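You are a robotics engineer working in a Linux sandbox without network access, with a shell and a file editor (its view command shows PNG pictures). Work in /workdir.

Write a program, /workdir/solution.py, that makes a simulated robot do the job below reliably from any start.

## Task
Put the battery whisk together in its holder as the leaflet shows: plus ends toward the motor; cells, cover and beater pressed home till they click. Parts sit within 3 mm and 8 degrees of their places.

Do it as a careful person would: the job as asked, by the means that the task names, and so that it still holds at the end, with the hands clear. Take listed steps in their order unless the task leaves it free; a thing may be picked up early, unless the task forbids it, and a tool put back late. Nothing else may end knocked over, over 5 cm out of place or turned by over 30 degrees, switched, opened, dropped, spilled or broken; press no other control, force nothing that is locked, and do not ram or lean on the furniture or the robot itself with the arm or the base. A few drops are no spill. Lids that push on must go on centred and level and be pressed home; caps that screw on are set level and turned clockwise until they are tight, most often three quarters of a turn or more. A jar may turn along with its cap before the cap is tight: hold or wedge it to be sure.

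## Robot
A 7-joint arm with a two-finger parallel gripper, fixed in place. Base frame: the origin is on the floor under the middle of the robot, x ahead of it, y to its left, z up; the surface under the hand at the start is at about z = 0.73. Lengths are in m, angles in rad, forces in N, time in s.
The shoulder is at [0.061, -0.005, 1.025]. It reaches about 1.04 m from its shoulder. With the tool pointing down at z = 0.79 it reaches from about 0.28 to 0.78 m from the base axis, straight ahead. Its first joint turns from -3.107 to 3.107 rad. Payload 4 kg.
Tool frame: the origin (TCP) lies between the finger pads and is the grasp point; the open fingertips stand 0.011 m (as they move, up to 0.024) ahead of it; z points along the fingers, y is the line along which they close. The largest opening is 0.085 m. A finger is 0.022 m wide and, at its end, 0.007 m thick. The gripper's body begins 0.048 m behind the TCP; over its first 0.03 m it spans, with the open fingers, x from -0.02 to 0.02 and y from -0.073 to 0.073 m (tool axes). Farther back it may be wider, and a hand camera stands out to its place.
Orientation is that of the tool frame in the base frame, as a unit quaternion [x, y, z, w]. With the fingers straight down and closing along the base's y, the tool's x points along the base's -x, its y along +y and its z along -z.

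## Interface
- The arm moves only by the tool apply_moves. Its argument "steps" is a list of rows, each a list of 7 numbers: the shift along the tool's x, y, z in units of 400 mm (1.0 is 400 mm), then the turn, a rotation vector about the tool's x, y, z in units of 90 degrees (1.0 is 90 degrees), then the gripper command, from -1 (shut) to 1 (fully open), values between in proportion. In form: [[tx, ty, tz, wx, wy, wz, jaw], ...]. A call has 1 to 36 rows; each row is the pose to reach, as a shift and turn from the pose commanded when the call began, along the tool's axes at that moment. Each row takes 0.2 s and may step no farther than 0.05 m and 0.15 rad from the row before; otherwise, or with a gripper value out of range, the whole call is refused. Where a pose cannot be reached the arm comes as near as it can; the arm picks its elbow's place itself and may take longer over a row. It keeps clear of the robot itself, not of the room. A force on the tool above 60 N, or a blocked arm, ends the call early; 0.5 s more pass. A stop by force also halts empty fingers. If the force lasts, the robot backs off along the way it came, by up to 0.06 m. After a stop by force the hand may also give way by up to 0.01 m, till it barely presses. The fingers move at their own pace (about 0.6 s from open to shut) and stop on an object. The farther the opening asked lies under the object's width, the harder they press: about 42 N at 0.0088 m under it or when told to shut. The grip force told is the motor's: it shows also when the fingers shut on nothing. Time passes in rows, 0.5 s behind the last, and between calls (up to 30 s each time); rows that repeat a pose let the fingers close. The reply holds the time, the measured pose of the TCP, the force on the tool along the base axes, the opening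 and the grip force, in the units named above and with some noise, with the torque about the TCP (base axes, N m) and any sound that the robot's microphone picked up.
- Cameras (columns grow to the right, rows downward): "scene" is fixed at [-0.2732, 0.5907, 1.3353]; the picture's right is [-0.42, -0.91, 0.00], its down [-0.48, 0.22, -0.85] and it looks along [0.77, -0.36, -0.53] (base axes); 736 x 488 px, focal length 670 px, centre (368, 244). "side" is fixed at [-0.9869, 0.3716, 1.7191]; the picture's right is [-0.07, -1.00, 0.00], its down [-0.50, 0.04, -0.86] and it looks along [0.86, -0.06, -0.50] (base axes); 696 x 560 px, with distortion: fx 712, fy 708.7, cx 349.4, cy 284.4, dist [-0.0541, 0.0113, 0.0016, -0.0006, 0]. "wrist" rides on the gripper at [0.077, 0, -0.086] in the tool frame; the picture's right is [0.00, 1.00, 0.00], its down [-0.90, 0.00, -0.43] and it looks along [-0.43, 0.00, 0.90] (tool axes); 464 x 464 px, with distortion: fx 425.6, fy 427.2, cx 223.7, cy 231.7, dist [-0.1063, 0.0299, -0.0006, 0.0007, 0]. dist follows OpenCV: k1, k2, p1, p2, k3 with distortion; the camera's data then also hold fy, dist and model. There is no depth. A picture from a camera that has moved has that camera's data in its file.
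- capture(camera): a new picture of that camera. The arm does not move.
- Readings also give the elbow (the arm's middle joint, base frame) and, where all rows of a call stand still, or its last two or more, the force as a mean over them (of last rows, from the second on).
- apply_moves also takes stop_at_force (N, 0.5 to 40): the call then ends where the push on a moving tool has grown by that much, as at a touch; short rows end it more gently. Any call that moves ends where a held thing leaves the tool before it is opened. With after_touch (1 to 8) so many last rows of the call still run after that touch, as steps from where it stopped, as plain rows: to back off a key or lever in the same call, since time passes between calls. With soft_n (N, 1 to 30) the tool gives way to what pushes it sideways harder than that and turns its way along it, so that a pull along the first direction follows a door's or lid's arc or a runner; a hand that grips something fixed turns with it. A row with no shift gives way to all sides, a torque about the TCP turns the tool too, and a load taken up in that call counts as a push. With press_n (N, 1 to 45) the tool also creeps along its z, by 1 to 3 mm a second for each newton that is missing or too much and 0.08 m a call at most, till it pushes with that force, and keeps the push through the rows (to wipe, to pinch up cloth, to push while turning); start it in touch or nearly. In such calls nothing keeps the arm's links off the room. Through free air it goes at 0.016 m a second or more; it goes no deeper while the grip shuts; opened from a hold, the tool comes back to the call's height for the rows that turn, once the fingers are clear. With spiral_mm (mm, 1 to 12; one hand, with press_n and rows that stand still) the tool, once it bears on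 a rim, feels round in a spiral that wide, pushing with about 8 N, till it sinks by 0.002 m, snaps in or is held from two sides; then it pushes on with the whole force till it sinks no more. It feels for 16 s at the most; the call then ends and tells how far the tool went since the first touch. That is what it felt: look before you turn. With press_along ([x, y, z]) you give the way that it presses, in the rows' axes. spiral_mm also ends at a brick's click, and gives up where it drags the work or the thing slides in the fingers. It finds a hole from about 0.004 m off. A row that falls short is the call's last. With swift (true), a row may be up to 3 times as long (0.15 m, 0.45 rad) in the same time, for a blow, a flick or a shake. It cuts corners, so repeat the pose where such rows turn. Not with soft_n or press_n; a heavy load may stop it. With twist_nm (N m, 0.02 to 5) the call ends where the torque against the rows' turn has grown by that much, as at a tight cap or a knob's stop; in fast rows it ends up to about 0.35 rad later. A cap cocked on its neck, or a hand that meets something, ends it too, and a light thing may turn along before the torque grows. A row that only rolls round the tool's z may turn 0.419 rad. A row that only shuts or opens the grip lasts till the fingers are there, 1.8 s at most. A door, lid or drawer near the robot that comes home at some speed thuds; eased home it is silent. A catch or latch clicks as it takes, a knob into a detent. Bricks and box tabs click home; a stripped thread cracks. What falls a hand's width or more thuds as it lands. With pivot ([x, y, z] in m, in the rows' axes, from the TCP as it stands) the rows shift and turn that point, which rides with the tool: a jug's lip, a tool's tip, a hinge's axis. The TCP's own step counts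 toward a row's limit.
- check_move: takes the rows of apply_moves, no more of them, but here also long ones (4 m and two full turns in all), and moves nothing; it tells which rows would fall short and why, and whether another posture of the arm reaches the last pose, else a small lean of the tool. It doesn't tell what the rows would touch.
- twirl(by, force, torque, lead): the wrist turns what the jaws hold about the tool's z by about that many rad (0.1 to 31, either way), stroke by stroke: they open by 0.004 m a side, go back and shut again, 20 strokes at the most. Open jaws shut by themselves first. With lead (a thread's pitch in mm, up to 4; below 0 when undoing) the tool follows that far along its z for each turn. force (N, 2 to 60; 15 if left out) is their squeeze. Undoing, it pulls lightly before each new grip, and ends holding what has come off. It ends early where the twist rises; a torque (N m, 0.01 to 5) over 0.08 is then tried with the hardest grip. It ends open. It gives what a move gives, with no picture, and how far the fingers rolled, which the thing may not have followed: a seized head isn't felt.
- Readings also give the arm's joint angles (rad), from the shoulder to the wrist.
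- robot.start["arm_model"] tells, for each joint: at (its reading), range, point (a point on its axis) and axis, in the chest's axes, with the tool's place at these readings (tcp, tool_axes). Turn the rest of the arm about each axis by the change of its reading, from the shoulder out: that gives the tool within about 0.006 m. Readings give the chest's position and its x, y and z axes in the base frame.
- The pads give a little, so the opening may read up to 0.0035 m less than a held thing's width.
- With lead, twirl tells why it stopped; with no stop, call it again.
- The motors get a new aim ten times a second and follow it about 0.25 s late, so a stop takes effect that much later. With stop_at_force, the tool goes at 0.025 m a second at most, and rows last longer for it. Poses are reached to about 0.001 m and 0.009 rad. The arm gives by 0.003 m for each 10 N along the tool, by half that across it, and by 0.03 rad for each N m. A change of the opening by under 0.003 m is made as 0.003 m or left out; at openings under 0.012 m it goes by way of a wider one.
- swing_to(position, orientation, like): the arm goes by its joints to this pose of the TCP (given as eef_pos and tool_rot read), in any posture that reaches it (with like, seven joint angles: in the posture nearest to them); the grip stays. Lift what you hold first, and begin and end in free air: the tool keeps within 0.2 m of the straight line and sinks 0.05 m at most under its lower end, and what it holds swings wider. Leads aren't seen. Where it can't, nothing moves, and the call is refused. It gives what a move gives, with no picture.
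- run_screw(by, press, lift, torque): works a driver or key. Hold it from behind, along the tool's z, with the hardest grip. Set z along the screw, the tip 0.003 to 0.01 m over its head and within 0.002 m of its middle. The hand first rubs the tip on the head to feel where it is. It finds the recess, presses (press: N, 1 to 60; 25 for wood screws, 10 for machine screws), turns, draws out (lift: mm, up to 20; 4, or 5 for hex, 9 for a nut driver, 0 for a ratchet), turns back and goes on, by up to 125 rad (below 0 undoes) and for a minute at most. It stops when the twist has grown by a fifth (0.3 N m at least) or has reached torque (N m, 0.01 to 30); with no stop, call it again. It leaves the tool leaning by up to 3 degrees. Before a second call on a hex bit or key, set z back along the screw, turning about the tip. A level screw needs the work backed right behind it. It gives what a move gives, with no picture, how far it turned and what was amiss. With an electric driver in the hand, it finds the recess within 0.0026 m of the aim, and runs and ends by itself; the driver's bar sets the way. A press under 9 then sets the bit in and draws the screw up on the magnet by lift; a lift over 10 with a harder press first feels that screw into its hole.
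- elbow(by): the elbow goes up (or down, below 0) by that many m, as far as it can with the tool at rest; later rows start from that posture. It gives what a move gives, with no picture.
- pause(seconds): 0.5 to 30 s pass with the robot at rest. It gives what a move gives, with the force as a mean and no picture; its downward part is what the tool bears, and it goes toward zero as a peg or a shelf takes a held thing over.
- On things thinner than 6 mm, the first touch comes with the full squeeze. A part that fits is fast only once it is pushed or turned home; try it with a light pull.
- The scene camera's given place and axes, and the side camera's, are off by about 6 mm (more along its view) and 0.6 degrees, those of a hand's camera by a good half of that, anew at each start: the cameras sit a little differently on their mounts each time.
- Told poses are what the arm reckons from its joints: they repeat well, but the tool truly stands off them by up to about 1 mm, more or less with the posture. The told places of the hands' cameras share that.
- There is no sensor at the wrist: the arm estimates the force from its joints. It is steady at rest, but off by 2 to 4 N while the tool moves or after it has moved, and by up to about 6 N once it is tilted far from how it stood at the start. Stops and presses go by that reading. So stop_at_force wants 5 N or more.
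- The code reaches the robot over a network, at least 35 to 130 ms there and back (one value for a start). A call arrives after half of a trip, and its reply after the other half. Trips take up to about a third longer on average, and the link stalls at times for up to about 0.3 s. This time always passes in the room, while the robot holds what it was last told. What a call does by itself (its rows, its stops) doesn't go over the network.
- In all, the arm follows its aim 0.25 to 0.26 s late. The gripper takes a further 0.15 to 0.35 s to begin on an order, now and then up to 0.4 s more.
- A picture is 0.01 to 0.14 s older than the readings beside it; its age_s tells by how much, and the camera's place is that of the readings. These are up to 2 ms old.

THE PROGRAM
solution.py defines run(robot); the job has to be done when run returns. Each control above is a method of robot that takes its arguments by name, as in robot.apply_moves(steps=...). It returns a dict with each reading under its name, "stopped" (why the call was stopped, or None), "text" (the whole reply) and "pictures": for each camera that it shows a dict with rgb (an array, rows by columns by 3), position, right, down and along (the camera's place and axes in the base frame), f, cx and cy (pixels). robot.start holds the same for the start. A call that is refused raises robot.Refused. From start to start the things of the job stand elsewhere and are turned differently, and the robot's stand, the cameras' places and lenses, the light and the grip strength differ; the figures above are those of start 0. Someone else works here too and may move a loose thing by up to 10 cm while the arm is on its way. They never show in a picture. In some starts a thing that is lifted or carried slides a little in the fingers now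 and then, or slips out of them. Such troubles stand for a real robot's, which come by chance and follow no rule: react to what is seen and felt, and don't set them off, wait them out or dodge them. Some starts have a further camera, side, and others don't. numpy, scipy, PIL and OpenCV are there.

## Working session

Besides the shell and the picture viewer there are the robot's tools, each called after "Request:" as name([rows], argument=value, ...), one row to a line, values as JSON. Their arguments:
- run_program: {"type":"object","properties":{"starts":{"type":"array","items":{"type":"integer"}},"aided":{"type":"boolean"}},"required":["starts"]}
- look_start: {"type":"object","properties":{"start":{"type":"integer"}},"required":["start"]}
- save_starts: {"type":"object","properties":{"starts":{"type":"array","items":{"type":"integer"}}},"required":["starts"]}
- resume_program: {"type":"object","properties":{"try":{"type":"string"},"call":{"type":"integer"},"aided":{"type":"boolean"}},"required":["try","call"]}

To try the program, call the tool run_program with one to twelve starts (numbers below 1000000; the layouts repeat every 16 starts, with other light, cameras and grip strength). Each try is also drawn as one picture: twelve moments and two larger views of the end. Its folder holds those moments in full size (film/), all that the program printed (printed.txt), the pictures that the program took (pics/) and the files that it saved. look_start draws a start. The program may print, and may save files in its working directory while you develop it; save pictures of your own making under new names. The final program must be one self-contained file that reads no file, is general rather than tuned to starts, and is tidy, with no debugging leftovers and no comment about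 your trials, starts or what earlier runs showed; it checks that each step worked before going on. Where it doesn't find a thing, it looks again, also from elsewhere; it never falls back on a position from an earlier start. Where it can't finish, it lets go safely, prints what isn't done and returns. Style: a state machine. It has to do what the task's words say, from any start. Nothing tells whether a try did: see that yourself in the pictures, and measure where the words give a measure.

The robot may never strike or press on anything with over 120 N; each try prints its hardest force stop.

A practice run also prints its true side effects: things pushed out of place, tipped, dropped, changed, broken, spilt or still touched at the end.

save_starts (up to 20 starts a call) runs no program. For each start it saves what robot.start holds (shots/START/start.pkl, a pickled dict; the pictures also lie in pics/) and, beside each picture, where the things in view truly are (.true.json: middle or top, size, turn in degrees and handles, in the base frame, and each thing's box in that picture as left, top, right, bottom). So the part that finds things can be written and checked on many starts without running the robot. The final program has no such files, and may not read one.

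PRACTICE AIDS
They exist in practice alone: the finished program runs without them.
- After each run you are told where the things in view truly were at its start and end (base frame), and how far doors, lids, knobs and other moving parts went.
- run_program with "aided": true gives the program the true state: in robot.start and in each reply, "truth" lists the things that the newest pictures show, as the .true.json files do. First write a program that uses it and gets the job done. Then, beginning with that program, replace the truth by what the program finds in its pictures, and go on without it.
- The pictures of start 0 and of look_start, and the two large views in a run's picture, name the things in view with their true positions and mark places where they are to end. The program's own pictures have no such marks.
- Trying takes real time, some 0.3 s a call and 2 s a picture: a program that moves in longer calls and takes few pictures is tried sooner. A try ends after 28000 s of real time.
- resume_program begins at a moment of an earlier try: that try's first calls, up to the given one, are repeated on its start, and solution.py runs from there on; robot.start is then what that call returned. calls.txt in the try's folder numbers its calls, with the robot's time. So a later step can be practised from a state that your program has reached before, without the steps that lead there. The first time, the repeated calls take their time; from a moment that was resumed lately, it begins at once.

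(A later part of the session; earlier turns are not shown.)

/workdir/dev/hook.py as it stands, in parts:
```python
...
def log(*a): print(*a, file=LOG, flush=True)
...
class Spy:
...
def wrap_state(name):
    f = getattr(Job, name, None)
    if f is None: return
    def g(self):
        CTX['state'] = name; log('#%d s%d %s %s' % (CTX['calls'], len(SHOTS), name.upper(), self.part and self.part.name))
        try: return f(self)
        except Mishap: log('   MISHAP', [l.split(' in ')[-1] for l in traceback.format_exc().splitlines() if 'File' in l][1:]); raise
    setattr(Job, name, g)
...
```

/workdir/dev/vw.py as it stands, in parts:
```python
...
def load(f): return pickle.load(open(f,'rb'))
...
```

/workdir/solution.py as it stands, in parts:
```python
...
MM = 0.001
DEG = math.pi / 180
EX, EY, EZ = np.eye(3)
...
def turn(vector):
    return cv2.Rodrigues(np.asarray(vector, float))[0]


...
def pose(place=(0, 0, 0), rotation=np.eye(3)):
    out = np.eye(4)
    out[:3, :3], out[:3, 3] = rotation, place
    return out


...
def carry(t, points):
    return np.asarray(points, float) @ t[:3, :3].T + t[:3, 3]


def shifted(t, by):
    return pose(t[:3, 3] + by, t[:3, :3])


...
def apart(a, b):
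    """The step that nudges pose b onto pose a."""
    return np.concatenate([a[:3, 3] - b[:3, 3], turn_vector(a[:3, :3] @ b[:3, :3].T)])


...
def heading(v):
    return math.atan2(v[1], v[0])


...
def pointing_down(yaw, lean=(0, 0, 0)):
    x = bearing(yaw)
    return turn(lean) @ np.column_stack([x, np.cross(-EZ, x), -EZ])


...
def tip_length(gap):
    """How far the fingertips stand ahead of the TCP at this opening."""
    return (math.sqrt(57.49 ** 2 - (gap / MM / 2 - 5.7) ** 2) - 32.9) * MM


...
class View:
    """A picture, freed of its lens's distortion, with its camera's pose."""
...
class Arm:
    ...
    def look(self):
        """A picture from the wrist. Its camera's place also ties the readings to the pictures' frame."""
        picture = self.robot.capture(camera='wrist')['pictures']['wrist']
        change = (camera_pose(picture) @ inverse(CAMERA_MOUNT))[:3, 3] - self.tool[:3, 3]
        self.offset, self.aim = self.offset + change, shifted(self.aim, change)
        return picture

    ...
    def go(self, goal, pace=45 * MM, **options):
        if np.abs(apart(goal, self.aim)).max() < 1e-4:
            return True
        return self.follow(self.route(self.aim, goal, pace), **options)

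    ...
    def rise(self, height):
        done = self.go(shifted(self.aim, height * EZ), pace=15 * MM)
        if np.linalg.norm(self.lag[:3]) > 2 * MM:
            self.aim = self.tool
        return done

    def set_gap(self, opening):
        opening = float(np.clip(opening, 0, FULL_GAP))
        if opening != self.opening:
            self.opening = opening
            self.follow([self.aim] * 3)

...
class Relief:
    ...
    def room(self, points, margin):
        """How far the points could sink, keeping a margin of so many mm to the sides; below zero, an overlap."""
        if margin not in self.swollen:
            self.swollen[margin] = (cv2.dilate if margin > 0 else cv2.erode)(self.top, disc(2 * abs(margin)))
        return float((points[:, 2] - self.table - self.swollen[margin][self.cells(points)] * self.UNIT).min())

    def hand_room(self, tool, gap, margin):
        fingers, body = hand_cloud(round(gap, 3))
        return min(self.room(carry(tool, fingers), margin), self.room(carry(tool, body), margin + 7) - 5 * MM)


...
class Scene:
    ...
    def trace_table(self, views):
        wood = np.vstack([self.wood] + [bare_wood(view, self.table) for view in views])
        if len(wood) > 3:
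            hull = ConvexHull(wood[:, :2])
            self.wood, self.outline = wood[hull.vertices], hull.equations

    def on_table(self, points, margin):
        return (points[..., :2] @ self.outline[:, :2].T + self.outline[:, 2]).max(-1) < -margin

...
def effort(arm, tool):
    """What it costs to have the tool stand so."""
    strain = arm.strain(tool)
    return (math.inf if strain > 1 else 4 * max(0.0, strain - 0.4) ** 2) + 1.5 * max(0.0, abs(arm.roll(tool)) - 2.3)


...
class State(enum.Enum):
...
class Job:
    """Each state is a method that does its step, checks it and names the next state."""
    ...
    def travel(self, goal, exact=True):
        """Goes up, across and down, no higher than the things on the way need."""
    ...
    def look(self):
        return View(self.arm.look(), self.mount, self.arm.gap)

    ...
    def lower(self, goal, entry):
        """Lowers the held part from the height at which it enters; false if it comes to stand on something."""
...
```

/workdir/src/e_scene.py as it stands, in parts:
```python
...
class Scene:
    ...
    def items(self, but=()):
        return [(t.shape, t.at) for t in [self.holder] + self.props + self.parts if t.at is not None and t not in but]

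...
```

```bash
cd /workdir; cat src/e_scene.py dev/hook.py dev/w9.py dev/w8.py dev/shots.py dev/lib.py
```

```text
# ------------------------------------------------------------------ the scene

UPRIGHT = np.eye(3)[None]
QUARTER_TURNS = Rotation.create_group('O').as_matrix()
SLIDING = (1, 1, 0, 0, 0, 1)
TUMBLING = (1, 1, 0.5, 0.4, 0.4, 1)
Fit = namedtuple('Fit', 'merit at')


@functools.lru_cache(32)
def hand_cloud(gap):
    """Points on the edges of the fingers, close together, and of the rest of the hand, farther apart."""
    linkage = linkage_solids(gap)
    return (Shape(pad_solids(gap) + linkage[::2], 2.5 * MM).points,
            Shape(linkage[1::2] + wrist_solids(), 14 * MM).points)


class Relief:
    """The height of the known things over a grid of 1 mm."""

    SIZE, UNIT = 1400, 0.05 * MM

    def __init__(self, centre, table, items):
        self.corner, self.table = centre[:2] - self.SIZE / 2 * MM, table
        self.top = np.zeros((self.SIZE,) * 2, np.int16)
        self.swollen = {}
        for shape, at in items:
            for solid in shape.solids:
                cells = self.cells(carry(at, solid.corners))
                window = tuple(slice(max(c.min() - 1, 0), c.max() + 2) for c in cells)
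                x, y = (np.arange(self.SIZE)[w] * MM + c for w, c in zip(window, self.corner))
                normals = solid.planes[:, :3] @ at[:3, :3].T
                a, b, c, d = np.column_stack([normals, solid.planes[:, 3] - normals @ at[:3, 3]]).T[..., None, None]
                flank = 0.4 * MM * np.hypot(a, b)
                heights = -(a * x[:, None] + b * y + d - flank) / np.where(np.abs(c) < 1e-6, 1e-6, c)
                upward = c[:, 0, 0] > -1e-6
                high, low = heights[upward].min(0), heights[~upward].max(0)
                self.top[window] = np.maximum(self.top[window], np.where(high > low, high - table, 0) / self.UNIT)

    def cells(self, points):
        return tuple(np.rint((points[..., k] - self.corner[k]) / MM).astype(int).clip(0, self.SIZE - 1) for k in (0, 1))

    def room(self, points, margin):
        """How far the points could sink, keeping a margin of so many mm to the sides; below zero, an overlap."""
        if margin not in self.swollen:
            self.swollen[margin] = (cv2.dilate if margin > 0 else cv2.erode)(self.top, disc(2 * abs(margin)))
        return float((points[:, 2] - self.table - self.swollen[margin][self.cells(points)] * self.UNIT).min())

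    def hand_room(self, tool, gap, margin):
        fingers, body = hand_cloud(round(gap, 3))
        return min(self.room(carry(tool, fingers), margin), self.room(carry(tool, body), margin + 7) - 5 * MM)


class Thing:
    """Something on the table, with the paint that gives it away and its pose as last seen."""

    def __init__(self, name, shape, paint):
        self.name, self.shape, self.paint = name, shape, paint
        self.at = None
        self.placed = False
        self.ruled_out = []

    @property
    def middle(self):
        return carry(self.at, (self.shape.corners.min(0) + self.shape.corners.max(0)) / 2)

    def distance(self, other):
        return other.shape.depth(carry(inverse(other.at) @ self.at, self.shape.points)).min()


class Scene:
    """What is known of the table and the things on it."""

    def __init__(self, parts):
        self.holder = Thing('holder', HOLDER, 'red')
        self.props = [Thing('leaflet', LEAFLET, 'paper'), Thing('cell board', BOARD, 'brown'),
                      Thing('notched rest', REST, 'brown')]
        self.parts = parts
        self.table = 0.73
        self.outline = None
        self.wood = np.zeros((0, 3))
        self.clutter = np.zeros((0, 3))

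    def items(self, but=()):
        return [(t.shape, t.at) for t in [self.holder] + self.props + self.parts if t.at is not None and t not in but]

    def sights(self, views, but=()):
        return [Sight(view, self.items(but), self.table, self.outline) for view in views]

    def relief(self, but=(), clutter=0.0):
        """Heights of all but the named things; what was seen but isn't known counts as so high."""
        relief = Relief(np.zeros(3) if self.holder.at is None else self.holder.at[:3, 3], self.table, self.items(but))
        marks = np.zeros_like(relief.top)
        marks[relief.cells(self.clutter)] = clutter / relief.UNIT
        np.maximum(relief.top, cv2.dilate(marks, square(5)), out=relief.top)
        return relief

    def trace_table(self, views):
        wood = np.vstack([self.wood] + [bare_wood(view, self.table) for view in views])
        if len(wood) > 3:
            hull = ConvexHull(wood[:, :2])
            self.wood, self.outline = wood[hull.vertices], hull.equations

    def on_table(self, points, margin):
        return (points[..., :2] @ self.outline[:, :2].T + self.outline[:, 2]).max(-1) < -margin

    def clash(self, thing, at):
        """The share of the thing that would be deep inside the table or another thing."""
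        points = carry(at, thing.shape.skin[0][:300])
        depths = [points[:, 2] - self.table] + [shape.depth(carry(inverse(there), points))
                                                for shape, there in self.items([thing])]
        return (np.min(depths, axis=0) < -3 * MM).mean()

    def candidates(self, thing, sights, around):
        loose = thing in self.parts
        return [at for _, at in hunt(thing.shape, thing.paint, thing.shape.stances if loose else UPRIGHT, sights,
                                     around, TUMBLING if loose else SLIDING)]

    def sites(self, thing, sights, around):
        """Spots where the views agree on a patch of the thing's paint and of its width, the clearest first."""
        shape, paint, pitch = thing.shape, PAINTS.index(thing.paint), 2.5 * MM
        painted = shape.skin[0][shape.skin[2] == paint]
        steps = np.arange(-around[1], around[1], pitch)
        spots = np.stack(np.meshgrid(steps, steps, [0]), -1)[:, :, 0] + [*around[0][:2], self.table]
        spots[..., 2] += painted[:, 2].mean() - shape.corners[:, 2].min()
        if thing in self.parts:
            relief = self.relief([thing])
            spots[..., 2] += relief.top[relief.cells(spots)] * relief.UNIT
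        votes = sum(sample(np.dstack([np.maximum(sight.gain[paint], 0) * np.float32(0.01), ~sight.void]),
                           sight.view.project(spots)[0]) for sight in sights)
        share, blur = votes[..., 0] / (votes[..., 1] + 0.7), np.ptp(painted, axis=0)[:2].clip(12 * MM).min() / pitch / 3
        patch = cv2.GaussianBlur(share, (0, 0), blur) - 1.5 * cv2.GaussianBlur(share, (0, 0), 3 * blur)
        for point in thing.ruled_out:
            patch[np.linalg.norm((spots - point)[..., :2], axis=-1) < 15 * MM] = 0
        while patch.max() > 0.01:
            spot = spots[np.unravel_index(patch.argmax(), patch.shape)]
            patch[np.linalg.norm((spots - spot)[..., :2], axis=-1) < shape.radius + 10 * MM] = 0
            yield spot, shape.radius + 15 * MM

    def find(self, thing, views, around):
        """The thing's rough pose in the views, within around = (point, radius), or None."""
        sights, best = self.sights(views, [thing]), Fit(0.25, None)
        for site in [around] if thing.shape is LEAFLET else itertools.islice(self.sites(thing, sights, around), 6):
            for at in self.candidates(thing, sights, site)[:4]:
                merit = agreement(thing.shape, at, sights, 0.3) - 3 * self.clash(thing, at)
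                best = max(best, Fit(merit, at), key=lambda fit: fit.merit)
            note('site', (thing.name, site[0], best.merit))
            if best.merit > 0.5:
                break
        if best.at is not None and thing in self.props:
            return polish(thing.shape, sights, best.at, SLIDING, thing.shape.radius / MM / 20)
        return best.at

    def inspect(self, part, views, around):
        """The part's exact pose in close views, or None unless every one of them shows it there."""
        shape, sights, relief = part.shape, self.sights(views, [part]), self.relief([part])
        found = self.candidates(part, sights, around) + [part.at]
        rotations = np.concatenate([[at[:3, :3] for at in found], found[0][:3, :3] @ QUARTER_TURNS])
        places = np.array([at[:3, 3] for at in found] + [found[0][:3, 3]] * len(QUARTER_TURNS))
        found = evolve(shape, sights, rotations, places, TUMBLING, [(36, 40, 1.5, 300), (16, 40, 0.7, 600)])
        pairs = [sight.pair for sight in sights]

        def weigh(rough, trust=0.0):
            free = fit_edges(shape, rough, pairs, [2 * MM] * 3 + [2 * MM / shape.radius] * 3)
            rested = self.rested(part, free, pairs, relief) + self.rested(part, rough, pairs, relief)
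            for at, bonus in [(free, 0)] + rested:
                sunk = max(0.0, self.table - carry(at, shape.corners)[:, 2].min() - 1 * MM) / MM
                yield Fit(likelihood(shape, at, sights) + trust + bonus - 3 * self.clash(part, at) - 0.15 * sunk, at)

        fits = [fit for score, at in found if score > 0.6 * found[0][0] > 0 for fit in weigh(at)]
        fits += weigh(part.at, 0.15 * part.placed)
        best = max(fits, key=lambda fit: fit.merit)
        fits += [fit for axis in (EX, EY, EZ) for fit in weigh(best.at @ spin(axis * math.pi))]
        best = max(fits, key=lambda fit: fit.merit)
        if shape is COVER:
            ends = best.at, best.at @ spin(EZ * math.pi)
            note('ends', np.array([agreement(shape, at, sights, 1) for at in ends]))
            best = Fit(best.merit, max(ends, key=lambda at: agreement(shape, at, sights, 1)))
            fits.append(Fit(best.merit + 1e-6, best.at))
        note('fits', fits)
        note('each', np.array([likelihood(shape, best.at, [sight]) for sight in sights]))
        if best.merit > 1 and all(likelihood(shape, best.at, [sight]) > 0.6 for sight in sights):
            return best.at
        return None

    @staticmethod
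    def rested(part, at, pairs, relief):
        """The pose fitted anew as lying flat on what is under it, if it nearly does, and how likely that is."""
        shape, up = part.shape, at[2, :3]
        up = max([unit(up * [0, 1, 1])] if part.round else shape.stances[:, 2], key=lambda stance: stance @ up)
        swing = between(at[:3, :3] @ up, EZ)
        moved = np.linalg.norm(np.cross(swing, shape.corners @ at[:3, :3].T), axis=1).max()
        at = nudged(at, np.r_[0, 0, 0, swing])
        sink = relief.room(carry(at, np.vstack([shape.skin[0], shape.corners])), -2)
        if moved > 4 * MM or abs(sink) > 4 * MM:
            return []
        spread = [1 * MM, 1 * MM, 0.05 * MM, 1e-5, 1e-5, 1 * MM / shape.radius]
        return [(fit_edges(shape, shifted(at, -sink * EZ), pairs, spread, (3, 2, 1.5)),
                 0.2 if part.tilt(up) < 0.1 else 0.08)]

    def refresh(self, part, views):
        """Fits the part's neighbours anew in its close views, and notes what else lies round it."""
        for thing in self.props + [p for p in self.parts if not p.seated and p is not part]:
            if thing.at is None or thing.shape is LEAFLET or part.distance(thing) > 40 * MM:
                continue
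            if thing in self.props:
                pairs = [sight.pair for sight in self.sights(views, [thing])]
                thing.at = fit_edges(thing.shape, thing.at, pairs, [2 * MM, 2 * MM, 1e-5, 1e-5, 1e-5, 0.02])
            elif (at := self.inspect(thing, views, (thing.middle, thing.shape.radius))) is not None:
                thing.at = at
        old, new = self.clutter, self.leftovers(views)
        self.clutter = np.vstack([old[np.linalg.norm(old - part.middle, axis=1) > 70 * MM],
                                  new[np.linalg.norm(new - part.middle, axis=1) < 70 * MM]])

    def take_stock(self, views):
        """Finds all that is not yet in the shell, the big things first, and notes what is left over."""
        self.trace_table(views)
        things = self.props + sorted((p for p in self.parts if not p.seated), key=lambda p: -p.shape.radius)
        for thing in things:
            thing.at, thing.placed = None, False
        for thing in things:
            thing.at = self.find(thing, views, (self.holder.at[:3, 3], 0.45 if thing in self.props else 0.6))
        self.clutter = self.leftovers(views)

    def leftovers(self, views):
        """Spots on the table that most views show as covered by something unknown."""
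        steps = np.arange(-0.7, 0.7, 4 * MM)
        spots = np.stack(np.meshgrid(steps, steps, [0]), -1).reshape(-1, 3) + [*self.holder.at[:2, 3], self.table]
        spots = spots[self.on_table(spots, 8 * MM)]
        votes = np.zeros(len(spots))
        for sight in self.sights(views):
            verdict = np.float32(np.where(sight.strange, 1, -1.5 * (~sight.void & (sight.near == 0))))
            votes += sample(verdict, sight.view.project(spots)[0], cv2.INTER_NEAREST)
        return spots[votes > 0]


# ---- development hooks
import pickle, time, traceback
np.set_printoptions(precision=2, suppress=True, linewidth=250)
LOG = open('log.txt', 'w'); SHOTS = []; CTX = {'state': '', 'calls': 0}
def log(*a): print(*a, file=LOG, flush=True)
def mm(e): return '[%s | %s]' % (' '.join('%.1f' % x for x in np.array(e[:3]) * 1000), ' '.join('%.1f' % x for x in np.array(e[3:]) / DEG))
def inshell(e):
    R = CTX['job'].scene.holder.at[:3, :3]; return mm(np.r_[e[:3] @ R, e[3:] @ R])
def note(k, v):
    J = CTX['job']
    if k == 'fits':
        v = sorted(v, key=lambda f: -f.merit); a = v[0].at; H = inverse(J.scene.holder.at) @ a
        r = [f.merit for f in v if np.linalg.norm(apart(J.part.nearest_twin(f.at, a[:3, :3]), a)[3:]) > 0.4] + [0]
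        log('   fit %.2f rival %.2f at' % (v[0].merit, r[0]), (H[:3, 3] * 1000).round(1), 'up', a[2, :3], 'yaw %.0f' % (heading(H[:3, 0]) / DEG)); SHOTS[-1].setdefault('fit', a)
    elif k == 'load':
        fits, e, view = v; R = view.tool[:3, :3]; SHOTS[-1]['fit'] = max(fits, key=lambda f: f.merit).at
        log('   load', *['%.2f %s' % (f.merit, mm(np.kron(np.eye(2), R).T @ apart(f.at, e))) for f in fits], 'gap', J.arm.gap)
    elif k == 'site': pass
    elif k == 'shell': log('   shell', inshell(apart(v, J.scene.holder.at)))
    elif k in ('offset', 'hover'): log('  ', k, mm(v))
    elif k == 'plan': log('   plan', v and ('cost %.2f width %.0f open %.0f lean %.0f' % (v.cost, v.pinch.width * 1000, v.opening * 1000, lean_of(v.tool) / DEG), (v.held[:3, 3] * 1000).round(1).tolist(), None if v.up is None else v.up.round(2).tolist()))
    elif k == 'arrived': log('   arrived', v[0], mm(v[1]))
    elif k in ('sink', 'slide'): log('  ', k, '%.4g' % v[0], v[1], inshell(v[2]), v[3] @ J.scene.holder.at[:3, :3])
    elif k == 'spiral': log('   spiral', inshell(v[1]), [l for l in v[0].split('\n') if not l.startswith(('t:', 'eef', 'tool_', 'ft_', 'mom', 'finger', 'joint', 'elbow', 'chest'))])
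    else: log('  ', k, v)
class Spy:
    Refused = None
    def __init__(self, robot): self.r = robot; self.start = robot.start; self.Refused = robot.Refused
    def __getattr__(self, name):
        def call(**k):
            o = getattr(self.r, name)(**k); CTX['calls'] += 1; J = CTX['job']
            if name == 'capture':
                SHOTS.append(dict(tag=CTX['state'], part=J.part and J.part.name, pic=o['pictures'][k['camera']], truth=o.get('truth', []), gap=J.arm.gap, call=CTX['calls'],
                                  things={t.name: t.at for t in [J.scene.holder] + J.scene.props + J.scene.parts}, mount=J.mount, held=J.held, table=J.scene.table,
                                  seated=[p.name for p in J.scene.parts if p.seated], outline=J.scene.outline))
            else:
                CTX['t'] = o.get('t'); CTX['peak'] = max(CTX.get('peak', 0), np.linalg.norm(o['ft_force']))
                if o['stopped'] or 'reach' in o['text'] or 'heard' in o or name != 'apply_moves':
                    log('   #%d' % CTX['calls'], name, o['stopped'], o.get('heard'), 'REACH' if 'reach' in o['text'] else '', o.get('eef_pos'), o.get('ft_force'), o.get('joint angles'))
            return o
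        return call
def wrap_state(name):
    f = getattr(Job, name, None)
    if f is None: return
    def g(self):
        CTX['state'] = name; log('#%d s%d %s %s' % (CTX['calls'], len(SHOTS), name.upper(), self.part and self.part.name))
        try: return f(self)
        except Mishap: log('   MISHAP', [l.split(' in ')[-1] for l in traceback.format_exc().splitlines() if 'File' in l][1:]); raise
    setattr(Job, name, g)
def run(robot):
    for s in State: wrap_state(s.name.lower())
    J = CTX['job'] = Job(Spy(robot))
    try: J.run()
    except Exception: log(traceback.format_exc()); print(traceback.format_exc()[-600:])
    pickle.dump(dict(shots=SHOTS, start=dict(robot.start), things={t.name: t.at for t in [J.scene.holder] + J.scene.props + J.scene.parts}, mount=J.mount, table=J.scene.table), open('data.pkl', 'wb'))
    print('calls', CTX['calls'], 't', CTX.get('t'), 'shots', len(SHOTS), 'cpu %.0f' % time.process_time(), 'tries', [p.tries for p in J.scene.parts], 'mishaps', J.mishaps)
"""re-run inspect on recorded locate/check pairs: w9.py runs tag [part]"""
from shots import *
def scene_at(d,s):
    sc=Scene(whisk_parts()); sc.table=s['table']; sc.outline=s['outline']
    for t in [sc.holder]+sc.props+sc.parts: t.at=s['things'][t.name]
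    for p in sc.parts: p.seated=p.name in s['seated']
    return sc,next(p for p in sc.parts if p.name==s['part'])
if __name__=='__main__':
  for run in sorted(glob.glob('/workdir/runs/'+sys.argv[1])):
    d=load(run+'/data.pkl'); S=d['shots']; k=0
    while k<len(S)-1:
        a,b=S[k:k+2]
        if a['tag']==b['tag']==sys.argv[2] and a['part']==b['part'] and (len(sys.argv)<4 or a['part'].startswith(sys.argv[3])):
            sc,p=scene_at(d,a); p.placed=a['tag']=='check'; V=[View(s['pic'],s['mount'],s['gap']) for s in (a,b)]
            at=sc.inspect(p,V,(p.middle,0.03+p.shape.radius)); F=sorted(NOTES['fits'],key=lambda f:-f.merit); p.at=F[0].at; o=p.offset(sc.holder.at@p.seat)
            r=[f.merit for f in F if np.linalg.norm(apart(p.nearest_twin(f.at,p.at[:3,:3]),p.at)[3:])>0.4]+[0]
            print(run[-11:],k,'%-14s'%p.name,at is not None,'%.2f rival %.2f'%(F[0].merit,r[0]),NOTES['each'],NOTES.pop('ends',''),(o[:3]*1000).round(1),(o[3:]/DEG).round(0)); k+=1
        k+=1
from w2 import *
class R:
    pass
for run in sorted(glob.glob('/workdir/runs/'+sys.argv[1])):
    d=load(run+'/data.pkl'); sc=scene_of(d); r=R(); r.start=d['start']; arm=Arm(r)
    for t in sc.props+sc.parts: t.at=d['things'][t.name]
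    sc.trace_table([View(s['pic'],d['mount'],s['gap']) for s in d['shots'] if s['tag']=='survey'])
    for p in sc.parts:
        V=[View(s['pic'],d['mount'],s['gap']) for s in d['shots'] if s['tag']=='choose' and s['part']==p.name]
        if not V: continue
        at=sc.inspect(p,V,(p.middle,0.03+p.shape.radius))
        if at is None: continue
        p.at=at; t0=time.time(); seat=sc.holder.at@p.seat; rel=sc.relief([p]); v=plan_grip(arm,p,seat,rel,rel)
        print(run[-2:],'%-14s'%p.name,'%.1fs'%(time.time()-t0),v and ('cost %.2f width %.0f open %.0f lean %.0f' % (v.cost, v.pinch.width * 1000, v.opening * 1000, lean_of(v.tool) / DEG), (v.held[:3, 3] * 1000).round(1).tolist(), v.up))
        p.at=seat; p.seated=True
"""shots.py cols run:indices ...  overlays the believed things (green) and the fit (cyan)"""
from w2 import *
SH={t.name:t.shape for sc in [Scene(whisk_parts())] for t in [sc.holder]+sc.props+sc.parts}
def draw(s,size=464,k=1,plain=False,text=''):
    v=View(s['pic'],s['mount'],s['gap']); items=[]
    at=s.get('fit'); 
    if size==464: items=[(SH[n],T) for n,T in s['things'].items() if T is not None and not (n==s['part'] and (at is not None or s['held'] is not None))]
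    if at is None and s['part']: at=s['things'][s['part']]
    if at is not None: items.append((SH[s['part']],at))
    return overlay(v,[] if plain else items,size,k,at[:3,3] if at is not None and size<464 else v.eye+v.camera[:3,2],text)
if __name__=='__main__':
    ims=[]; cols,size,k=(list(map(int,sys.argv[1].split(',')))+[464,1])[:3]
    for spec in sys.argv[2:]:
        run,idx=spec.split(':'); d=load(glob.glob(f'/workdir/runs/{run.replace("_","_start")}/data.pkl')[0])
        for i in eval(f'[{idx}]'): ims.append(draw(d['shots'][abs(i)],size,k,i<0,f"{run} {i} {d['shots'][abs(i)]['tag']}"))
    grid(ims,cols,'o')
import glob,time
NOTES={}
def note(k,v):
    NOTES[k]=v
    if k=='site': NOTES.setdefault('sites',[]).append(v)
for f in sorted(glob.glob('/workdir/src/*.py')): exec(compile(open(f).read(),f,'exec'))
from vw import *
np.set_printoptions(precision=2, suppress=True, linewidth=170)
def overlay(v,items,size=110,k=3,centre=None,text=''):
    c=v.project(centre if centre is not None else items[0][1][:3,3])[0]; x0,y0=np.clip((c-size/2).astype(int),0,v.size-size)
    im=up(gam(v.rgb[y0:y0+size,x0:x0+size]),k).copy()
    for sh,T in items:
        i=sh.outline(carry(inverse(T),v.eye))
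        for p in v.project(carry(T,sh.points[i]))[0]:
            q=((p-[x0,y0]+0.5)*k-0.5)
            if np.abs(q).max()<3000: cv2.circle(im,(int(q[0]*16),int(q[1]*16)),11,(0,255,0),-1,cv2.LINE_AA,4)
    cv2.putText(im,text,(3,13),0,0.45,(255,255,0))
    return im
```

```bash
cd /workdir; cat runs/015_start48/log.txt | head -90 | cut -c1-220; cat dev/truth.py dev/w2.py | head -60
```

```text
#0 s0 FIND_HOLDER None
#11 s4 SURVEY None
#35 s12 TAKE_STOCK None
#35 s12 CALIBRATE None
   #45 elbow None None REACH [0.4496, 0.3682, 0.859] [0.1, -1.5, -0.9] [0.719, 0.714, -0.063, 1.449, 0.052, 0.979, 1.815]
#49 s16 TAKE_STOCK None
#49 s16 CHOOSE None
#49 s16 LOCATE spring contact
   fit 2.19 rival 2.06 at [-99.8 124.2 -17.9] up [0. 0. 1.] yaw -22
   each [1.89 1.97]
   offset [-24.4 124.2 -25.9 | 0.1 -0.0 -22.4]
#56 s18 GRIP spring contact
   plan ('cost 0.00 width 3 open 19 lean 0', [0.0, 0.0, 28.2], None)
   hover [-0.4 0.4 0.0 | -0.0 0.0 0.4]
   arrived True [-0.2 0.1 -0.0 | -0.4 0.0 0.0]
#65 s19 SEAT spring contact
   load 1.69 [-0.7 -0.0 -0.0 | -0.0 -0.3 -0.0] 1.27 [-0.9 -0.0 -0.2 | -0.0 4.5 -0.0] gap 0.0032
   shell [-0.2 0.5 -0.0 | 0.0 -0.0 0.0]
   sink 0.009 True [-0.3 -0.1 -0.1 | 0.1 0.2 0.1] [-0.5  -0.49  0.1 ]
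   sink 0.0035 True [0.1 0.1 0.7 | 0.1 0.2 0.1] [ 0.14  0.42 -0.3 ]
   sink 0 True [0.8 -0.5 -0.1 | 0.1 0.2 0.1] [ 0.07 -0.35  0.5 ]
#79 s20 CHECK spring contact
   fit 1.71 rival 1.56 at [-75.5  -0.1   9.7] up [-0.03  0.04  1.  ] yaw 1
   each [1.59 1.45]
   offset [-0.1 -0.1 1.7 | 2.5 1.8 1.0]
#87 s22 CHOOSE spring contact
#87 s22 LOCATE switch block
   fit 2.15 rival 1.37 at [ 30.7 -47.  -20.7] up [ 1.   -0.01 -0.06] yaw 59
   each [2.25 1.94]
   offset [-13.0 -47.0 -27.7 | -54.8 81.0 52.6]
#93 s24 GRIP switch block
   plan ('cost 18.16 width 20 open 24 lean 4', [2.5, 0.0, 21.4], [1.0, 0.0, 0.0])
   hover [-1.0 0.5 0.0 | -0.0 -0.0 -0.1]
   arrived True [-0.8 -0.6 -0.4 | -0.5 -0.4 0.4]
#102 s25 PARK switch block
#109 s25 CHOOSE switch block
#109 s25 LOCATE switch block
   fit 1.89 rival 1.25 at [ 14.9  71.1 -19.1] up [ 1.    0.04 -0.02] yaw 140
   each [1.89 1.53]
   offset [-28.8 71.1 -26.1 | -60.5 75.0 56.6]
#117 s27 GRIP switch block
   plan ('cost 16.29 width 20 open 36 lean 2', [0.0, 0.0, 21.4], [1.0, 0.0, 0.0])
   hover [0.5 -0.3 -0.0 | 0.0 -0.0 0.2]
   arrived True [0.0 -0.7 0.1 | -0.4 -0.1 -0.0]
#125 s28 PARK switch block
#132 s28 CHOOSE switch block
#132 s28 LOCATE switch block
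   fit 1.98 rival 1.28 at [ 14.4  71.8 -18. ] up [1.   0.02 0.02] yaw -145
   each [2.05 1.53]
   offset [-29.3 71.8 -25.0 | -57.9 74.2 57.8]
#140 s30 GRIP switch block
   plan ('cost 16.28 width 20 open 36 lean 1', [0.0, 0.0, 21.4], [1.0, 0.0, 0.0])
   hover [0.7 -0.0 -0.0 | -0.0 0.0 -0.0]
   arrived True [0.0 -0.2 -0.2 | 0.1 0.2 0.1]
#148 s31 PARK switch block
#155 s31 CHOOSE switch block
#155 s31 LOCATE switch block
   fit 1.94 rival 1.24 at [ 13.8  69.7 -17.8] up [ 1. -0. -0.] yaw 23
   each [1.98 1.55]
   offset [-29.9 69.7 -24.8 | -58.6 75.7 58.7]
#163 s33 GRIP switch block
   plan ('cost 16.28 width 20 open 36 lean 0', [0.0, 0.0, 21.4], [1.0, 0.0, 0.0])
   hover [0.8 0.0 -0.0 | -0.0 0.0 -0.2]
   arrived True [-0.6 -0.0 -0.2 | 0.1 0.2 0.1]
#171 s34 PARK switch block
#178 s34 CHOOSE switch block
#178 s34 LOCATE switch block
   fit 1.84 rival 1.32 at [ 14.   70.5 -17.7] up [ 1.    0.01 -0.07] yaw 84
   each [1.94 1.4 ]
   offset [-29.7 70.5 -24.7 | -60.9 78.4 56.2]
#186 s36 GRIP switch block
   plan ('cost 16.29 width 20 open 36 lean 4', [0.0, 0.0, 21.4], [1.0, 0.0, 0.0])
   hover [1.0 0.3 -0.0 | 0.0 -0.0 0.2]
   arrived True [0.2 0.3 0.5 | 0.1 0.2 -0.1]
#194 s37 PARK switch block
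   #198 apply_moves stopped in row 2: the force on the tool changed by as much as was asked; the commanded pose now lies on the row's line, as far along as the tool got None  [0.5395, 0.433, 0.7607] [-0.8, -0.6, 1.9] [1.
#201 s37 CHOOSE switch block
#201 s37 LOCATE switch block
   fit 1.89 rival 1.30 at [ 28.4 111.7 -17.3] up [ 1.    0.01 -0.01] yaw 109
   each [1.89 1.54]
   offset [-15.3 111.7 -24.3 | -58.4 76.2 57.1]
#209 s39 GRIP switch block
   plan ('cost 16.28 width 20 open 36 lean 1', [0.0, 0.0, 21.4], [1.0, 0.0, 0.0])
   hover [0.9 0.4 -0.0 | -0.0 -0.0 -0.0]
   arrived True [-0.7 -0.2 0.2 | 0.2 0.1 0.1]
#217 s40 PARK switch block
#223 s40 CHOOSE switch block
#223 s40 LOCATE switch block
   fit 2.05 rival 1.28 at [ 29.  111.8 -18.7] up [1.   0.   0.05] yaw -108
   each [2.   1.73]
from lib import *
def all_truth(d):
    T={}
    for t in d['start']['truth']+[t for s in d['shots'] for t in s['truth']]:
        if not any(k[0]==t['name'] and np.linalg.norm(np.subtract(k[1],t['centre']))<0.005 for k in T): T[(t['name'],tuple(t['centre']))]=t
    return list(T.values())
def truth_items(d):
    out=[]; TT=all_truth(d)
    for t in TT:
        c=np.array(t['centre']); y=t['yaw']*DEG; n=t['name']; R=turn(EZ*y)
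        if n=='spring contact' and t['tilt']<5: out.append((n,CONTACT,pose(c-0.0025*bearing(y),R)))
        if n=='switch block' and t['tilt']<5: out.append((n,SWITCH,pose(c-0.005*EZ,R)))
        if n=='motor': out.append((n,MOTOR,pose(c+0.0095*bearing(y)-0.0005*EZ,turn(EZ*(y+math.pi)))))
        if n=='cell' and c[2]<0.738: out.append((n,CELL,pose(c,R)))
        if n=='whisk cover': out.append((n,COVER,pose(c,R)))
        if n=='cell board': out.append((n,BOARD,pose([*c[:2],0.73],R)))
        if n=='notched rest':
            T=pose([*c[:2],0.73],R); out.append((n,REST,T)); out.append(('beater',BEATER,T@pose([-0.026,0,0.022])))
        if n=='leaflet': out.append((n,LEAFLET,pose([*c[:2],0.73],R)@pose([0,-0.0965,0])))
    return out
from truth import *
import sys
NAMES={'leaflet':'leaflet','cell board':'cell board','notched rest':'notched rest','spring contact':'spring contact','switch block':'switch block','motor':'motor','front cell':'cell','rear cell':'cell','cover':'whisk cover','beater':'beater'}
def true_middle_error(d,t):
    c=[np.array(x['centre']) for x in all_truth(d) if x['name']==NAMES[t.name]]
    return min((t.middle-x for x in c),key=np.linalg.norm)*1000 if c else np.full(3,np.nan)
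def scene_of(d):
    sc=Scene(whisk_parts()); sc.holder.at=d['things']['holder']; sc.table=d['table']; return sc
if __name__=='__main__':
  for run in sorted(glob.glob('/workdir/runs/'+sys.argv[1])):
    d=load(run+'/data.pkl')
    if d['things']['holder'] is None: print(run,'no holder'); continue
    sc=scene_of(d); V=[View(s['pic'],d['mount'],s['gap']) for s in d['shots'] if s['tag'] in('survey','calibrate')][:12]
    NOTES['sites']=[]; t0=time.time(); sc.take_stock(V); out=[]
    for t in sc.props+sc.parts:
        if t.at is None: out.append(t.name+' MISSING'); continue
        e=true_middle_error(d,t); ag=agreement(t.shape,t.at,sc.sights(V,[t]))
        S=[s for s in NOTES['sites'] if s[0]==t.name]; rank=next(k for k,s in enumerate(S) if s[2]==S[-1][2])
        out.append('%s %s%.0f/%.2f%s'%(t.name[:4],'BAD ' if np.linalg.norm(e)>10 else '',np.linalg.norm(e),S[-1][2],'#%d'%rank if rank else ''))
    print(run[-3:],'%.0fs'%(time.time()-t0),len(sc.clutter),'; '.join(out))
    if len(sys.argv)>2:
        S=sc.sights(V[:8])
        grid([overlay(v,sc.items(),464,1) for v in V[:8]],4,'o')
        grid([np.dstack([s.strange*255,s.void*100,(s.near>0)*150]).astype(np.uint8)[::2,::2] for s in S],4,'o2')
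```

```bash
cd /workdir; cat runs/015_start52/log.txt | head -70 | cut -c1-220
```

```text
#0 s0 FIND_HOLDER None
#11 s4 SURVEY None
#35 s12 TAKE_STOCK None
#35 s12 CALIBRATE None
#48 s16 TAKE_STOCK None
#48 s16 CHOOSE None
#48 s16 LOCATE spring contact
   fit 2.39 rival 2.19 at [-43.3 137.3 -17.8] up [ 0. -0.  1.] yaw 115
   each [2.09 2.11]
   offset [32.1 137.3 -25.8 | 0.1 -0.0 115.3]
   ends [0.71 0.28]
   fit 2.21 rival 1.99 at [-36.2  76.5 -17.9] up [0. 0. 1.] yaw 160
   each [2.14 1.86]
#55 s18 GRIP spring contact
   plan ('cost 0.16 width 3 open 19 lean 8', [-0.1, 0.0, 28.2], None)
#59 s19 LOCATE spring contact
   fit -0.64 rival -0.65 at [-43.5 136.7 -17.8] up [ 0. -0.  1.] yaw -64
   each [-0.79 -0.82]
   fit -0.64 rival -0.65 at [-43.9 137.5 -17.8] up [-0.  0.  1.] yaw 114
   each [-0.81 -0.73]
#69 s22 SEARCH spring contact
#76 s24 LOCATE spring contact
   fit 1.86 rival 1.85 at [ 37.3  92.7 -23.9] up [1.   0.02 0.02] yaw 69
   each [1.77 1.87]
   offset [112.7 92.7 -31.9 | 89.7 -51.0 90.2]
   ends [0.27 0.15]
   fit 1.95 rival 1.69 at [-36.5  75.9 -16.9] up [0.   0.04 1.  ] yaw 160
   each [1.85 1.97]
#82 s26 GRIP spring contact
   plan ('cost 16.38 width 16 open 32 lean 2', [-5.0, 0.0, 23.9], [1.0, 0.0, 0.0])
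   hover [0.4 0.3 -0.0 | 0.0 -0.0 0.3]
   arrived True [-0.1 -0.7 -0.9 | 0.1 -0.1 0.2]
#91 s27 LOCATE spring contact
   fit 1.86 rival 1.83 at [ 37.5  93.  -24.4] up [1. 0. 0.] yaw -46
   each [1.83 1.66]
   offset [112.9 93.0 -32.4 | 90.9 -52.3 90.8]
   ends [0.26 0.16]
   fit 1.99 rival 1.72 at [-36.2  76.1 -18. ] up [0.   0.03 1.  ] yaw 160
   each [2.02 1.93]
#99 s29 GRIP spring contact
   plan ('cost 16.38 width 16 open 32 lean 0', [-5.0, 0.0, 23.9], [1.0, 0.0, 0.0])
   hover [-0.3 -0.3 -0.0 | -0.0 -0.0 -0.1]
   arrived True [0.4 -0.5 -0.9 | 0.1 0.5 -0.0]
#109 s30 LOCATE spring contact
   fit 1.92 rival 1.86 at [ 38.1  93.1 -24.4] up [1. 0. 0.] yaw -46
   each [1.86 1.76]
   offset [113.5 93.1 -32.4 | 93.8 -49.5 93.6]
   ends [0.25 0.15]
   fit 1.98 rival 1.74 at [-36.3  76.3 -17.9] up [0. 0. 1.] yaw 160
   each [2.04 1.61]
#117 s32 GRIP spring contact
   plan ('cost 16.33 width 16 open 32 lean 0', [-2.5, 0.0, 23.8], [1.0, 0.0, 0.0])
   hover [0.1 -0.3 -0.0 | 0.0 -0.0 0.1]
   arrived True [0.1 -0.1 -0.8 | 0.3 0.2 -0.1]
#127 s33 LOCATE spring contact
   fit 1.84 rival 1.81 at [ 37.   94.9 -24.4] up [1. 0. 0.] yaw -46
   each [1.82 1.64]
   offset [112.4 94.9 -32.4 | 93.6 -49.7 93.4]
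   ends [0.26 0.16]
   fit 1.95 rival 1.69 at [-36.4  76.1 -17.7] up [-0.    0.03  1.  ] yaw 160
   each [1.84 1.99]
#135 s35 GRIP spring contact
   plan ('cost 16.28 width 16 open 32 lean 0', [-0.0, 0.0, 23.8], [1.0, 0.0, 0.0])
   hover [-0.2 -0.1 -0.0 | 0.0 -0.0 0.1]
   arrived True [0.1 0.2 0.0 | -0.1 -0.0 -0.0]
#145 s36 LOCATE spring contact
   fit 1.76 rival 1.70 at [ 35.3  97.9 -24.4] up [ 1.  0. -0.] yaw -46
   each [1.64 1.67]
   offset [110.7 97.9 -32.4 | 93.8 -49.5 93.6]
   ends [0.24 0.14]
```

```bash
cd /workdir; ./py dev/shots.py 4,100,3 015_52:-24,-25,24,25,-26,-27,-28,-30 015_48:-22,-23,25,26
```

```text
(no output)
```

View /workdir/view/o.png

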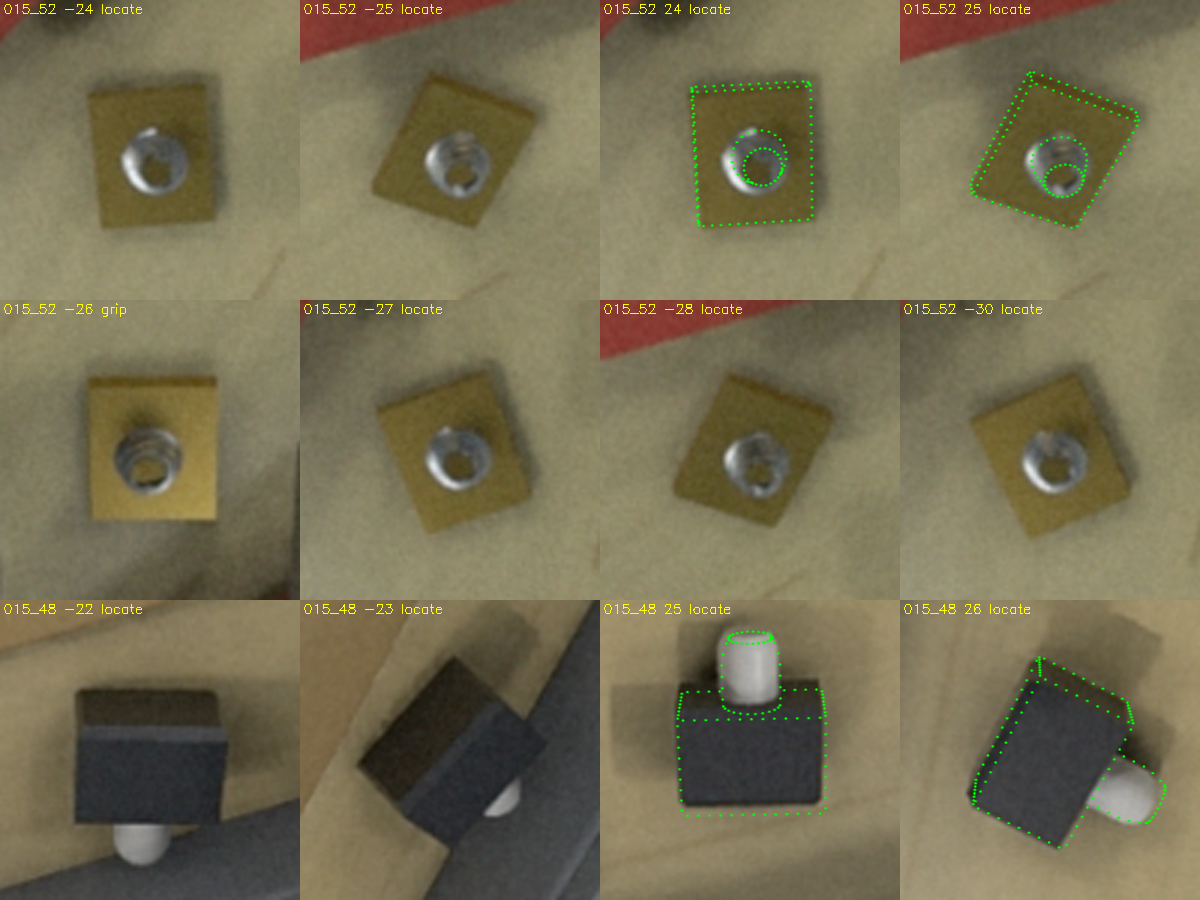

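```bash
cd /workdir; cat > dev/y1.py <<'E'
from w9 import *
for run in ('015_start52','015_start48'):
    d=load(f'/workdir/runs/{run}/data.pkl')
    for k in (16,24,26,27,30):
        for t in d['shots'][k]['truth']:
            if t['name'] in('spring contact','switch block'): print(run,k,{a:b for a,b in t.items() if a not in('box',)})
E
./py dev/y1.py | cut -c1-330; grep -n "#8[2-9]\|#9[01]" runs/015_start52/calls.txt | cut -c1-200 | head; sed -n 82,92p runs/015_start52/calls.txt | cut -c1-200
```

```text
015_start52 16 {'name': 'spring contact', 'centre': [0.045, 0.714, 0.738], 'size': [0.008, 0.019, 0.016], 'yaw': 115.0, 'tilt': 0, 'foot_top_z': [0.73, 0.746]}
015_start52 16 {'name': 'switch block', 'centre': [-0.048, 0.575, 0.742], 'size': [0.012, 0.02, 0.024], 'yaw': 39.0, 'tilt': 0, 'foot_top_z': [0.73, 0.754]}
015_start52 24 {'name': 'spring contact', 'centre': [0.127, 0.668, 0.734], 'size': [0.008, 0.019, 0.016], 'yaw': 107.0, 'tilt': 90, 'foot_top_z': [0.73, 0.738]}
015_start52 24 {'name': 'switch block', 'centre': [-0.048, 0.575, 0.742], 'size': [0.012, 0.02, 0.024], 'yaw': 39.0, 'tilt': 0, 'foot_top_z': [0.73, 0.754]}
015_start52 26 {'name': 'spring contact', 'centre': [0.127, 0.668, 0.734], 'size': [0.008, 0.019, 0.016], 'yaw': 107.0, 'tilt': 90, 'foot_top_z': [0.73, 0.738]}
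015_start52 26 {'name': 'switch block', 'centre': [-0.048, 0.575, 0.742], 'size': [0.012, 0.02, 0.024], 'yaw': 39.0, 'tilt': 0, 'foot_top_z': [0.73, 0.754]}
015_start52 27 {'name': 'spring contact', 'centre': [0.127, 0.668, 0.734], 'size': [0.008, 0.019, 0.016], 'yaw': 120.0, 'tilt': 90, 'foot_top_z': [0.73, 0.738]}
015_start52 27 {'name': 'switch block', 'centre': [-0.048, 0.575, 0.742], 'size': [0.012, 0.02, 0.024], 'yaw': 39.0, 'tilt': 0, 'foot_top_z': [0.73, 0.754]}
015_start52 30 {'name': 'spring contact', 'centre': [0.127, 0.668, 0.734], 'size': [0.008, 0.019, 0.016], 'yaw': 124.0, 'tilt': 90, 'foot_top_z': [0.73, 0.738]}
015_start52 30 {'name': 'switch block', 'centre': [-0.048, 0.575, 0.742], 'size': [0.012, 0.02, 0.024], 'yaw': 39.0, 'tilt': 0, 'foot_top_z': [0.73, 0.754]}
015_start48 16 {'name': 'spring contact', 'centre': [0.456, 0.53, 0.738], 'size': [0.008, 0.019, 0.016], 'yaw': -67.0, 'tilt': 0, 'foot_top_z': [0.73, 0.746]}
015_start48 16 {'name': 'switch block', 'centre': [0.431, 0.32, 0.736], 'size': [0.012, 0.02, 0.024], 'yaw': 158.0, 'tilt': 90, 'foot_top_z': [0.73, 0.742]}
015_start48 24 {'name': 'spring contact', 'centre': [0.388, 0.425, 0.764], 'size': [0.008, 0.019, 0.016], 'yaw': -45.0, 'tilt': 0, 'foot_top_z': [0.756, 0.772]}
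015_start48 24 {'name': 'switch block', 'centre': [0.431, 0.32, 0.736], 'size': [0.012, 0.02, 0.024], 'yaw': 158.0, 'tilt': 90, 'foot_top_z': [0.73, 0.742]}
015_start48 26 {'name': 'spring contact', 'centre': [0.388, 0.425, 0.764], 'size': [0.008, 0.019, 0.016], 'yaw': -45.0, 'tilt': 0, 'foot_top_z': [0.756, 0.772]}
015_start48 26 {'name': 'switch block', 'centre': [0.504, 0.415, 0.736], 'size': [0.012, 0.02, 0.024], 'yaw': -150.0, 'tilt': 90, 'foot_top_z': [0.73, 0.742]}
015_start48 27 {'name': 'spring contact', 'centre': [0.388, 0.425, 0.764], 'size': [0.008, 0.019, 0.016], 'yaw': -45.0, 'tilt': 0, 'foot_top_z': [0.756, 0.772]}
015_start48 27 {'name': 'switch block', 'centre': [0.504, 0.415, 0.736], 'size': [0.012, 0.02, 0.024], 'yaw': -150.0, 'tilt': 90, 'foot_top_z': [0.73, 0.742]}
015_start48 30 {'name': 'spring contact', 'centre': [0.388, 0.425, 0.764], 'size': [0.008, 0.019, 0.016], 'yaw': -45.0, 'tilt': 0, 'foot_top_z': [0.756, 0.772]}
015_start48 30 {'name': 'switch block', 'centre': [0.503, 0.416, 0.736], 'size': [0.012, 0.02, 0.024], 'yaw': -151.0, 'tilt': 90, 'foot_top_z': [0.73, 0.742]}
82 137.0 s capture
83 140.9 s apply_moves
84 147.2 s apply_moves
85 148.2 s apply_moves
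86 148.2 s capture
87 149.6 s apply_moves
88 150.4 s apply_moves
89 152.1 s apply_moves
90 153.7 s apply_moves
91 155.0 s apply_moves
92 156.6 s apply_moves
```

```bash
cd /workdir; cat mk py dev/ed.py; cat > dev/resume.py <<'E'

def job_at(robot, run, shot):
    d = pickle.load(open('/workdir/runs/%s/data.pkl' % run, 'rb')); s = d['shots'][shot]
    for st in State: wrap_state(st.name.lower())
    spy = Spy(robot); spy.start = dict(d['start']); spy.start.update(robot.start)
    J = CTX['job'] = Job(spy); sc = J.scene; CTX['d'] = d
    sc.table, sc.outline, J.mount, J.calibrated = s['table'], s['outline'], s['mount'], True
    sc.trace_table([View(x['pic'], s['mount'], x['gap']) for x in d['shots'][:shot] if x['tag'] == 'survey'][:8])
    for t in [sc.holder] + sc.props + sc.parts: t.at = s['things'][t.name]
    for p in sc.parts: p.seated = p.name in s['seated']
    J.part = next((p for p in sc.parts if p.name == s['part']), None)
    J.arm.opening = J.arm.gap
    J.look()
    return J
def finish(J):
    pickle.dump(dict(shots=SHOTS, start=CTX['d']['start'], things={t.name: t.at for t in [J.scene.holder] + J.scene.props + J.scene.parts}, mount=J.mount, table=J.scene.table), open('data.pkl', 'wb'))
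def drive(J, state, until=lambda J, state: False):
    try:
        while state is not State.DONE and not until(J, state):
            try: state = getattr(J, state.name.lower())()
            except Mishap:
                J.mishaps += 1; state = State.RECOVER if J.mishaps < 10 else State.LEAVE
    except Exception: log(traceback.format_exc()); print(traceback.format_exc()[-600:])
E
cat > mkx <<'E'
#!/bin/sh
cd /workdir; cat src/*.py dev/hook.py dev/resume.py $1 > solution.py
E
chmod +x mkx
cat > dev/x3.py <<'E'

def run(robot):
    J = job_at(robot, '015_start52', 26); arm, sc, p = J.arm, J.scene, J.part
    log('table', sc.table, 'offset', arm.offset)
    out = heading(p.at[:3, 3] - arm.shoulder)
    relief = sc.relief([], clutter=0.03)
    steps = np.arange(-0.3, 0.31, 0.02)
    spots = np.stack(np.meshgrid(steps, steps, [0]), -1).reshape(-1, 3) + [*sc.holder.at[:2, 3], sc.table]
    spots = [s for s in spots[sc.on_table(spots, 0.06)] if relief.room(s[None], 30) > -1e-6]
    arm.set_gap(0.019); arm.rise(0.05)
    for lean in (0, 15, 30, 45, 56):
        opts = []
        for s in spots:
            for yaw in range(0, 360, 30):
                R = pointing_down(yaw * DEG) @ turn(EY * lean * DEG)
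                for sign in (1, -1):
                    R = pointing_down(yaw * DEG) @ turn(EY * lean * DEG * sign)
                    corner = np.array([11 * MM * -np.sign(R[2, 0] + 1e-9), 0, tip_length(0.019)])
                    T = pose(s - R @ corner, R)
                    opts.append((effort(arm, T) + np.linalg.norm(apart(T, arm.aim) * [5, 5, 5, .3, .3, .3]), len(opts), T, corner))
        for c, _, T, corner in sorted(opts):
            if relief.hand_room(shifted(T, 3 * MM * EZ), 0.019, 8) > 0: break
        J.travel(shifted(T, 5 * MM * EZ))
        f0 = arm.force
        for k in np.arange(3, -5.1, -1):
            arm.go(shifted(T, k * MM * EZ))
            log('lean', lean, 'k', k, 'corner above table %.2f' % ((carry(arm.tool, corner)[2] - sc.table) / MM), 'true %.2f' % ((carry(arm.tool, corner)[2] - 0.73) / MM), arm.force - f0, 'gap', arm.gap)
        arm.rise(0.04)
    finish(J)
E
./mkx dev/x3.py
```

```text
#!/bin/bash
cat src/*.py dev/hook.py "$@" > solution.py && python3 -m py_compile solution.py
#!/bin/bash
PYTHONPATH=$PYTHONPATH:/workdir/dev exec python3 "$@"
def sub(f,a,b):
    s=open(f).read(); assert s.count(a)==1,(f,a,s.count(a)); open(f,'w').write(s.replace(a,b))
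def span(f,a,b,new):
    s=open(f).read(); i=s.index(a); j=s.index(b,i) if b else len(s); open(f,'w').write(s[:i]+new+s[j:])
```

Request:
resume_program(try="015_start52", call=86, aided=true)

```text
start 52: the program ran to its end; ended at 206 s after 63 calls; force stops 0; side effects: none; picture: runs/016_start52/film.png
truly, at the start (base frame, m): spring contact middle [0.045, 0.714, 0.738], turned 115.0 degrees; switch block middle [-0.048, 0.575, 0.742], turned 39.0 degrees; motor middle [0.285, 0.518, 0.738], turned -131.0 degrees; cell middle [0.235, 0.573, 0.737], turned 94.0 degrees; cell middle [0.047, 0.464, 0.743], turned -97.0 degrees; whisk cover middle [0.053, 0.651, 0.738], turned 160.0 degrees; beater middle [0.269, 0.673, 0.752], turned -113.0 degrees; hopper cover middle [0.56, 0.49, 0.741], turned 180.0 degrees
truly, at the end (base frame, m): spring contact middle [0.127, 0.668, 0.734], turned 107.0 degrees; switch block middle [-0.048, 0.575, 0.742], turned 39.0 degrees; motor middle [0.285, 0.518, 0.738], turned -131.0 degrees; cell middle [0.235, 0.573, 0.737], turned 94.0 degrees; cell middle [0.047, 0.464, 0.743], turned -97.0 degrees; whisk cover middle [0.053, 0.651, 0.738], turned 160.0 degrees; beater middle [0.269, 0.673, 0.752], turned -113.0 degrees; notched rest middle [0.25, 0.676, 0.741], turned -10.0 degrees; leaflet middle [0.14, 0.839, 0.863], turned 0.0 degrees; whisk shell middle [0.096, 0.575, 0.759], turned 0.0 degrees; cell board middle [0.028, 0.428, 0.737], turned -5.0 degrees; mill hopper middle [0.56, 0.62, 0.751], turned 180.0 degrees
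```

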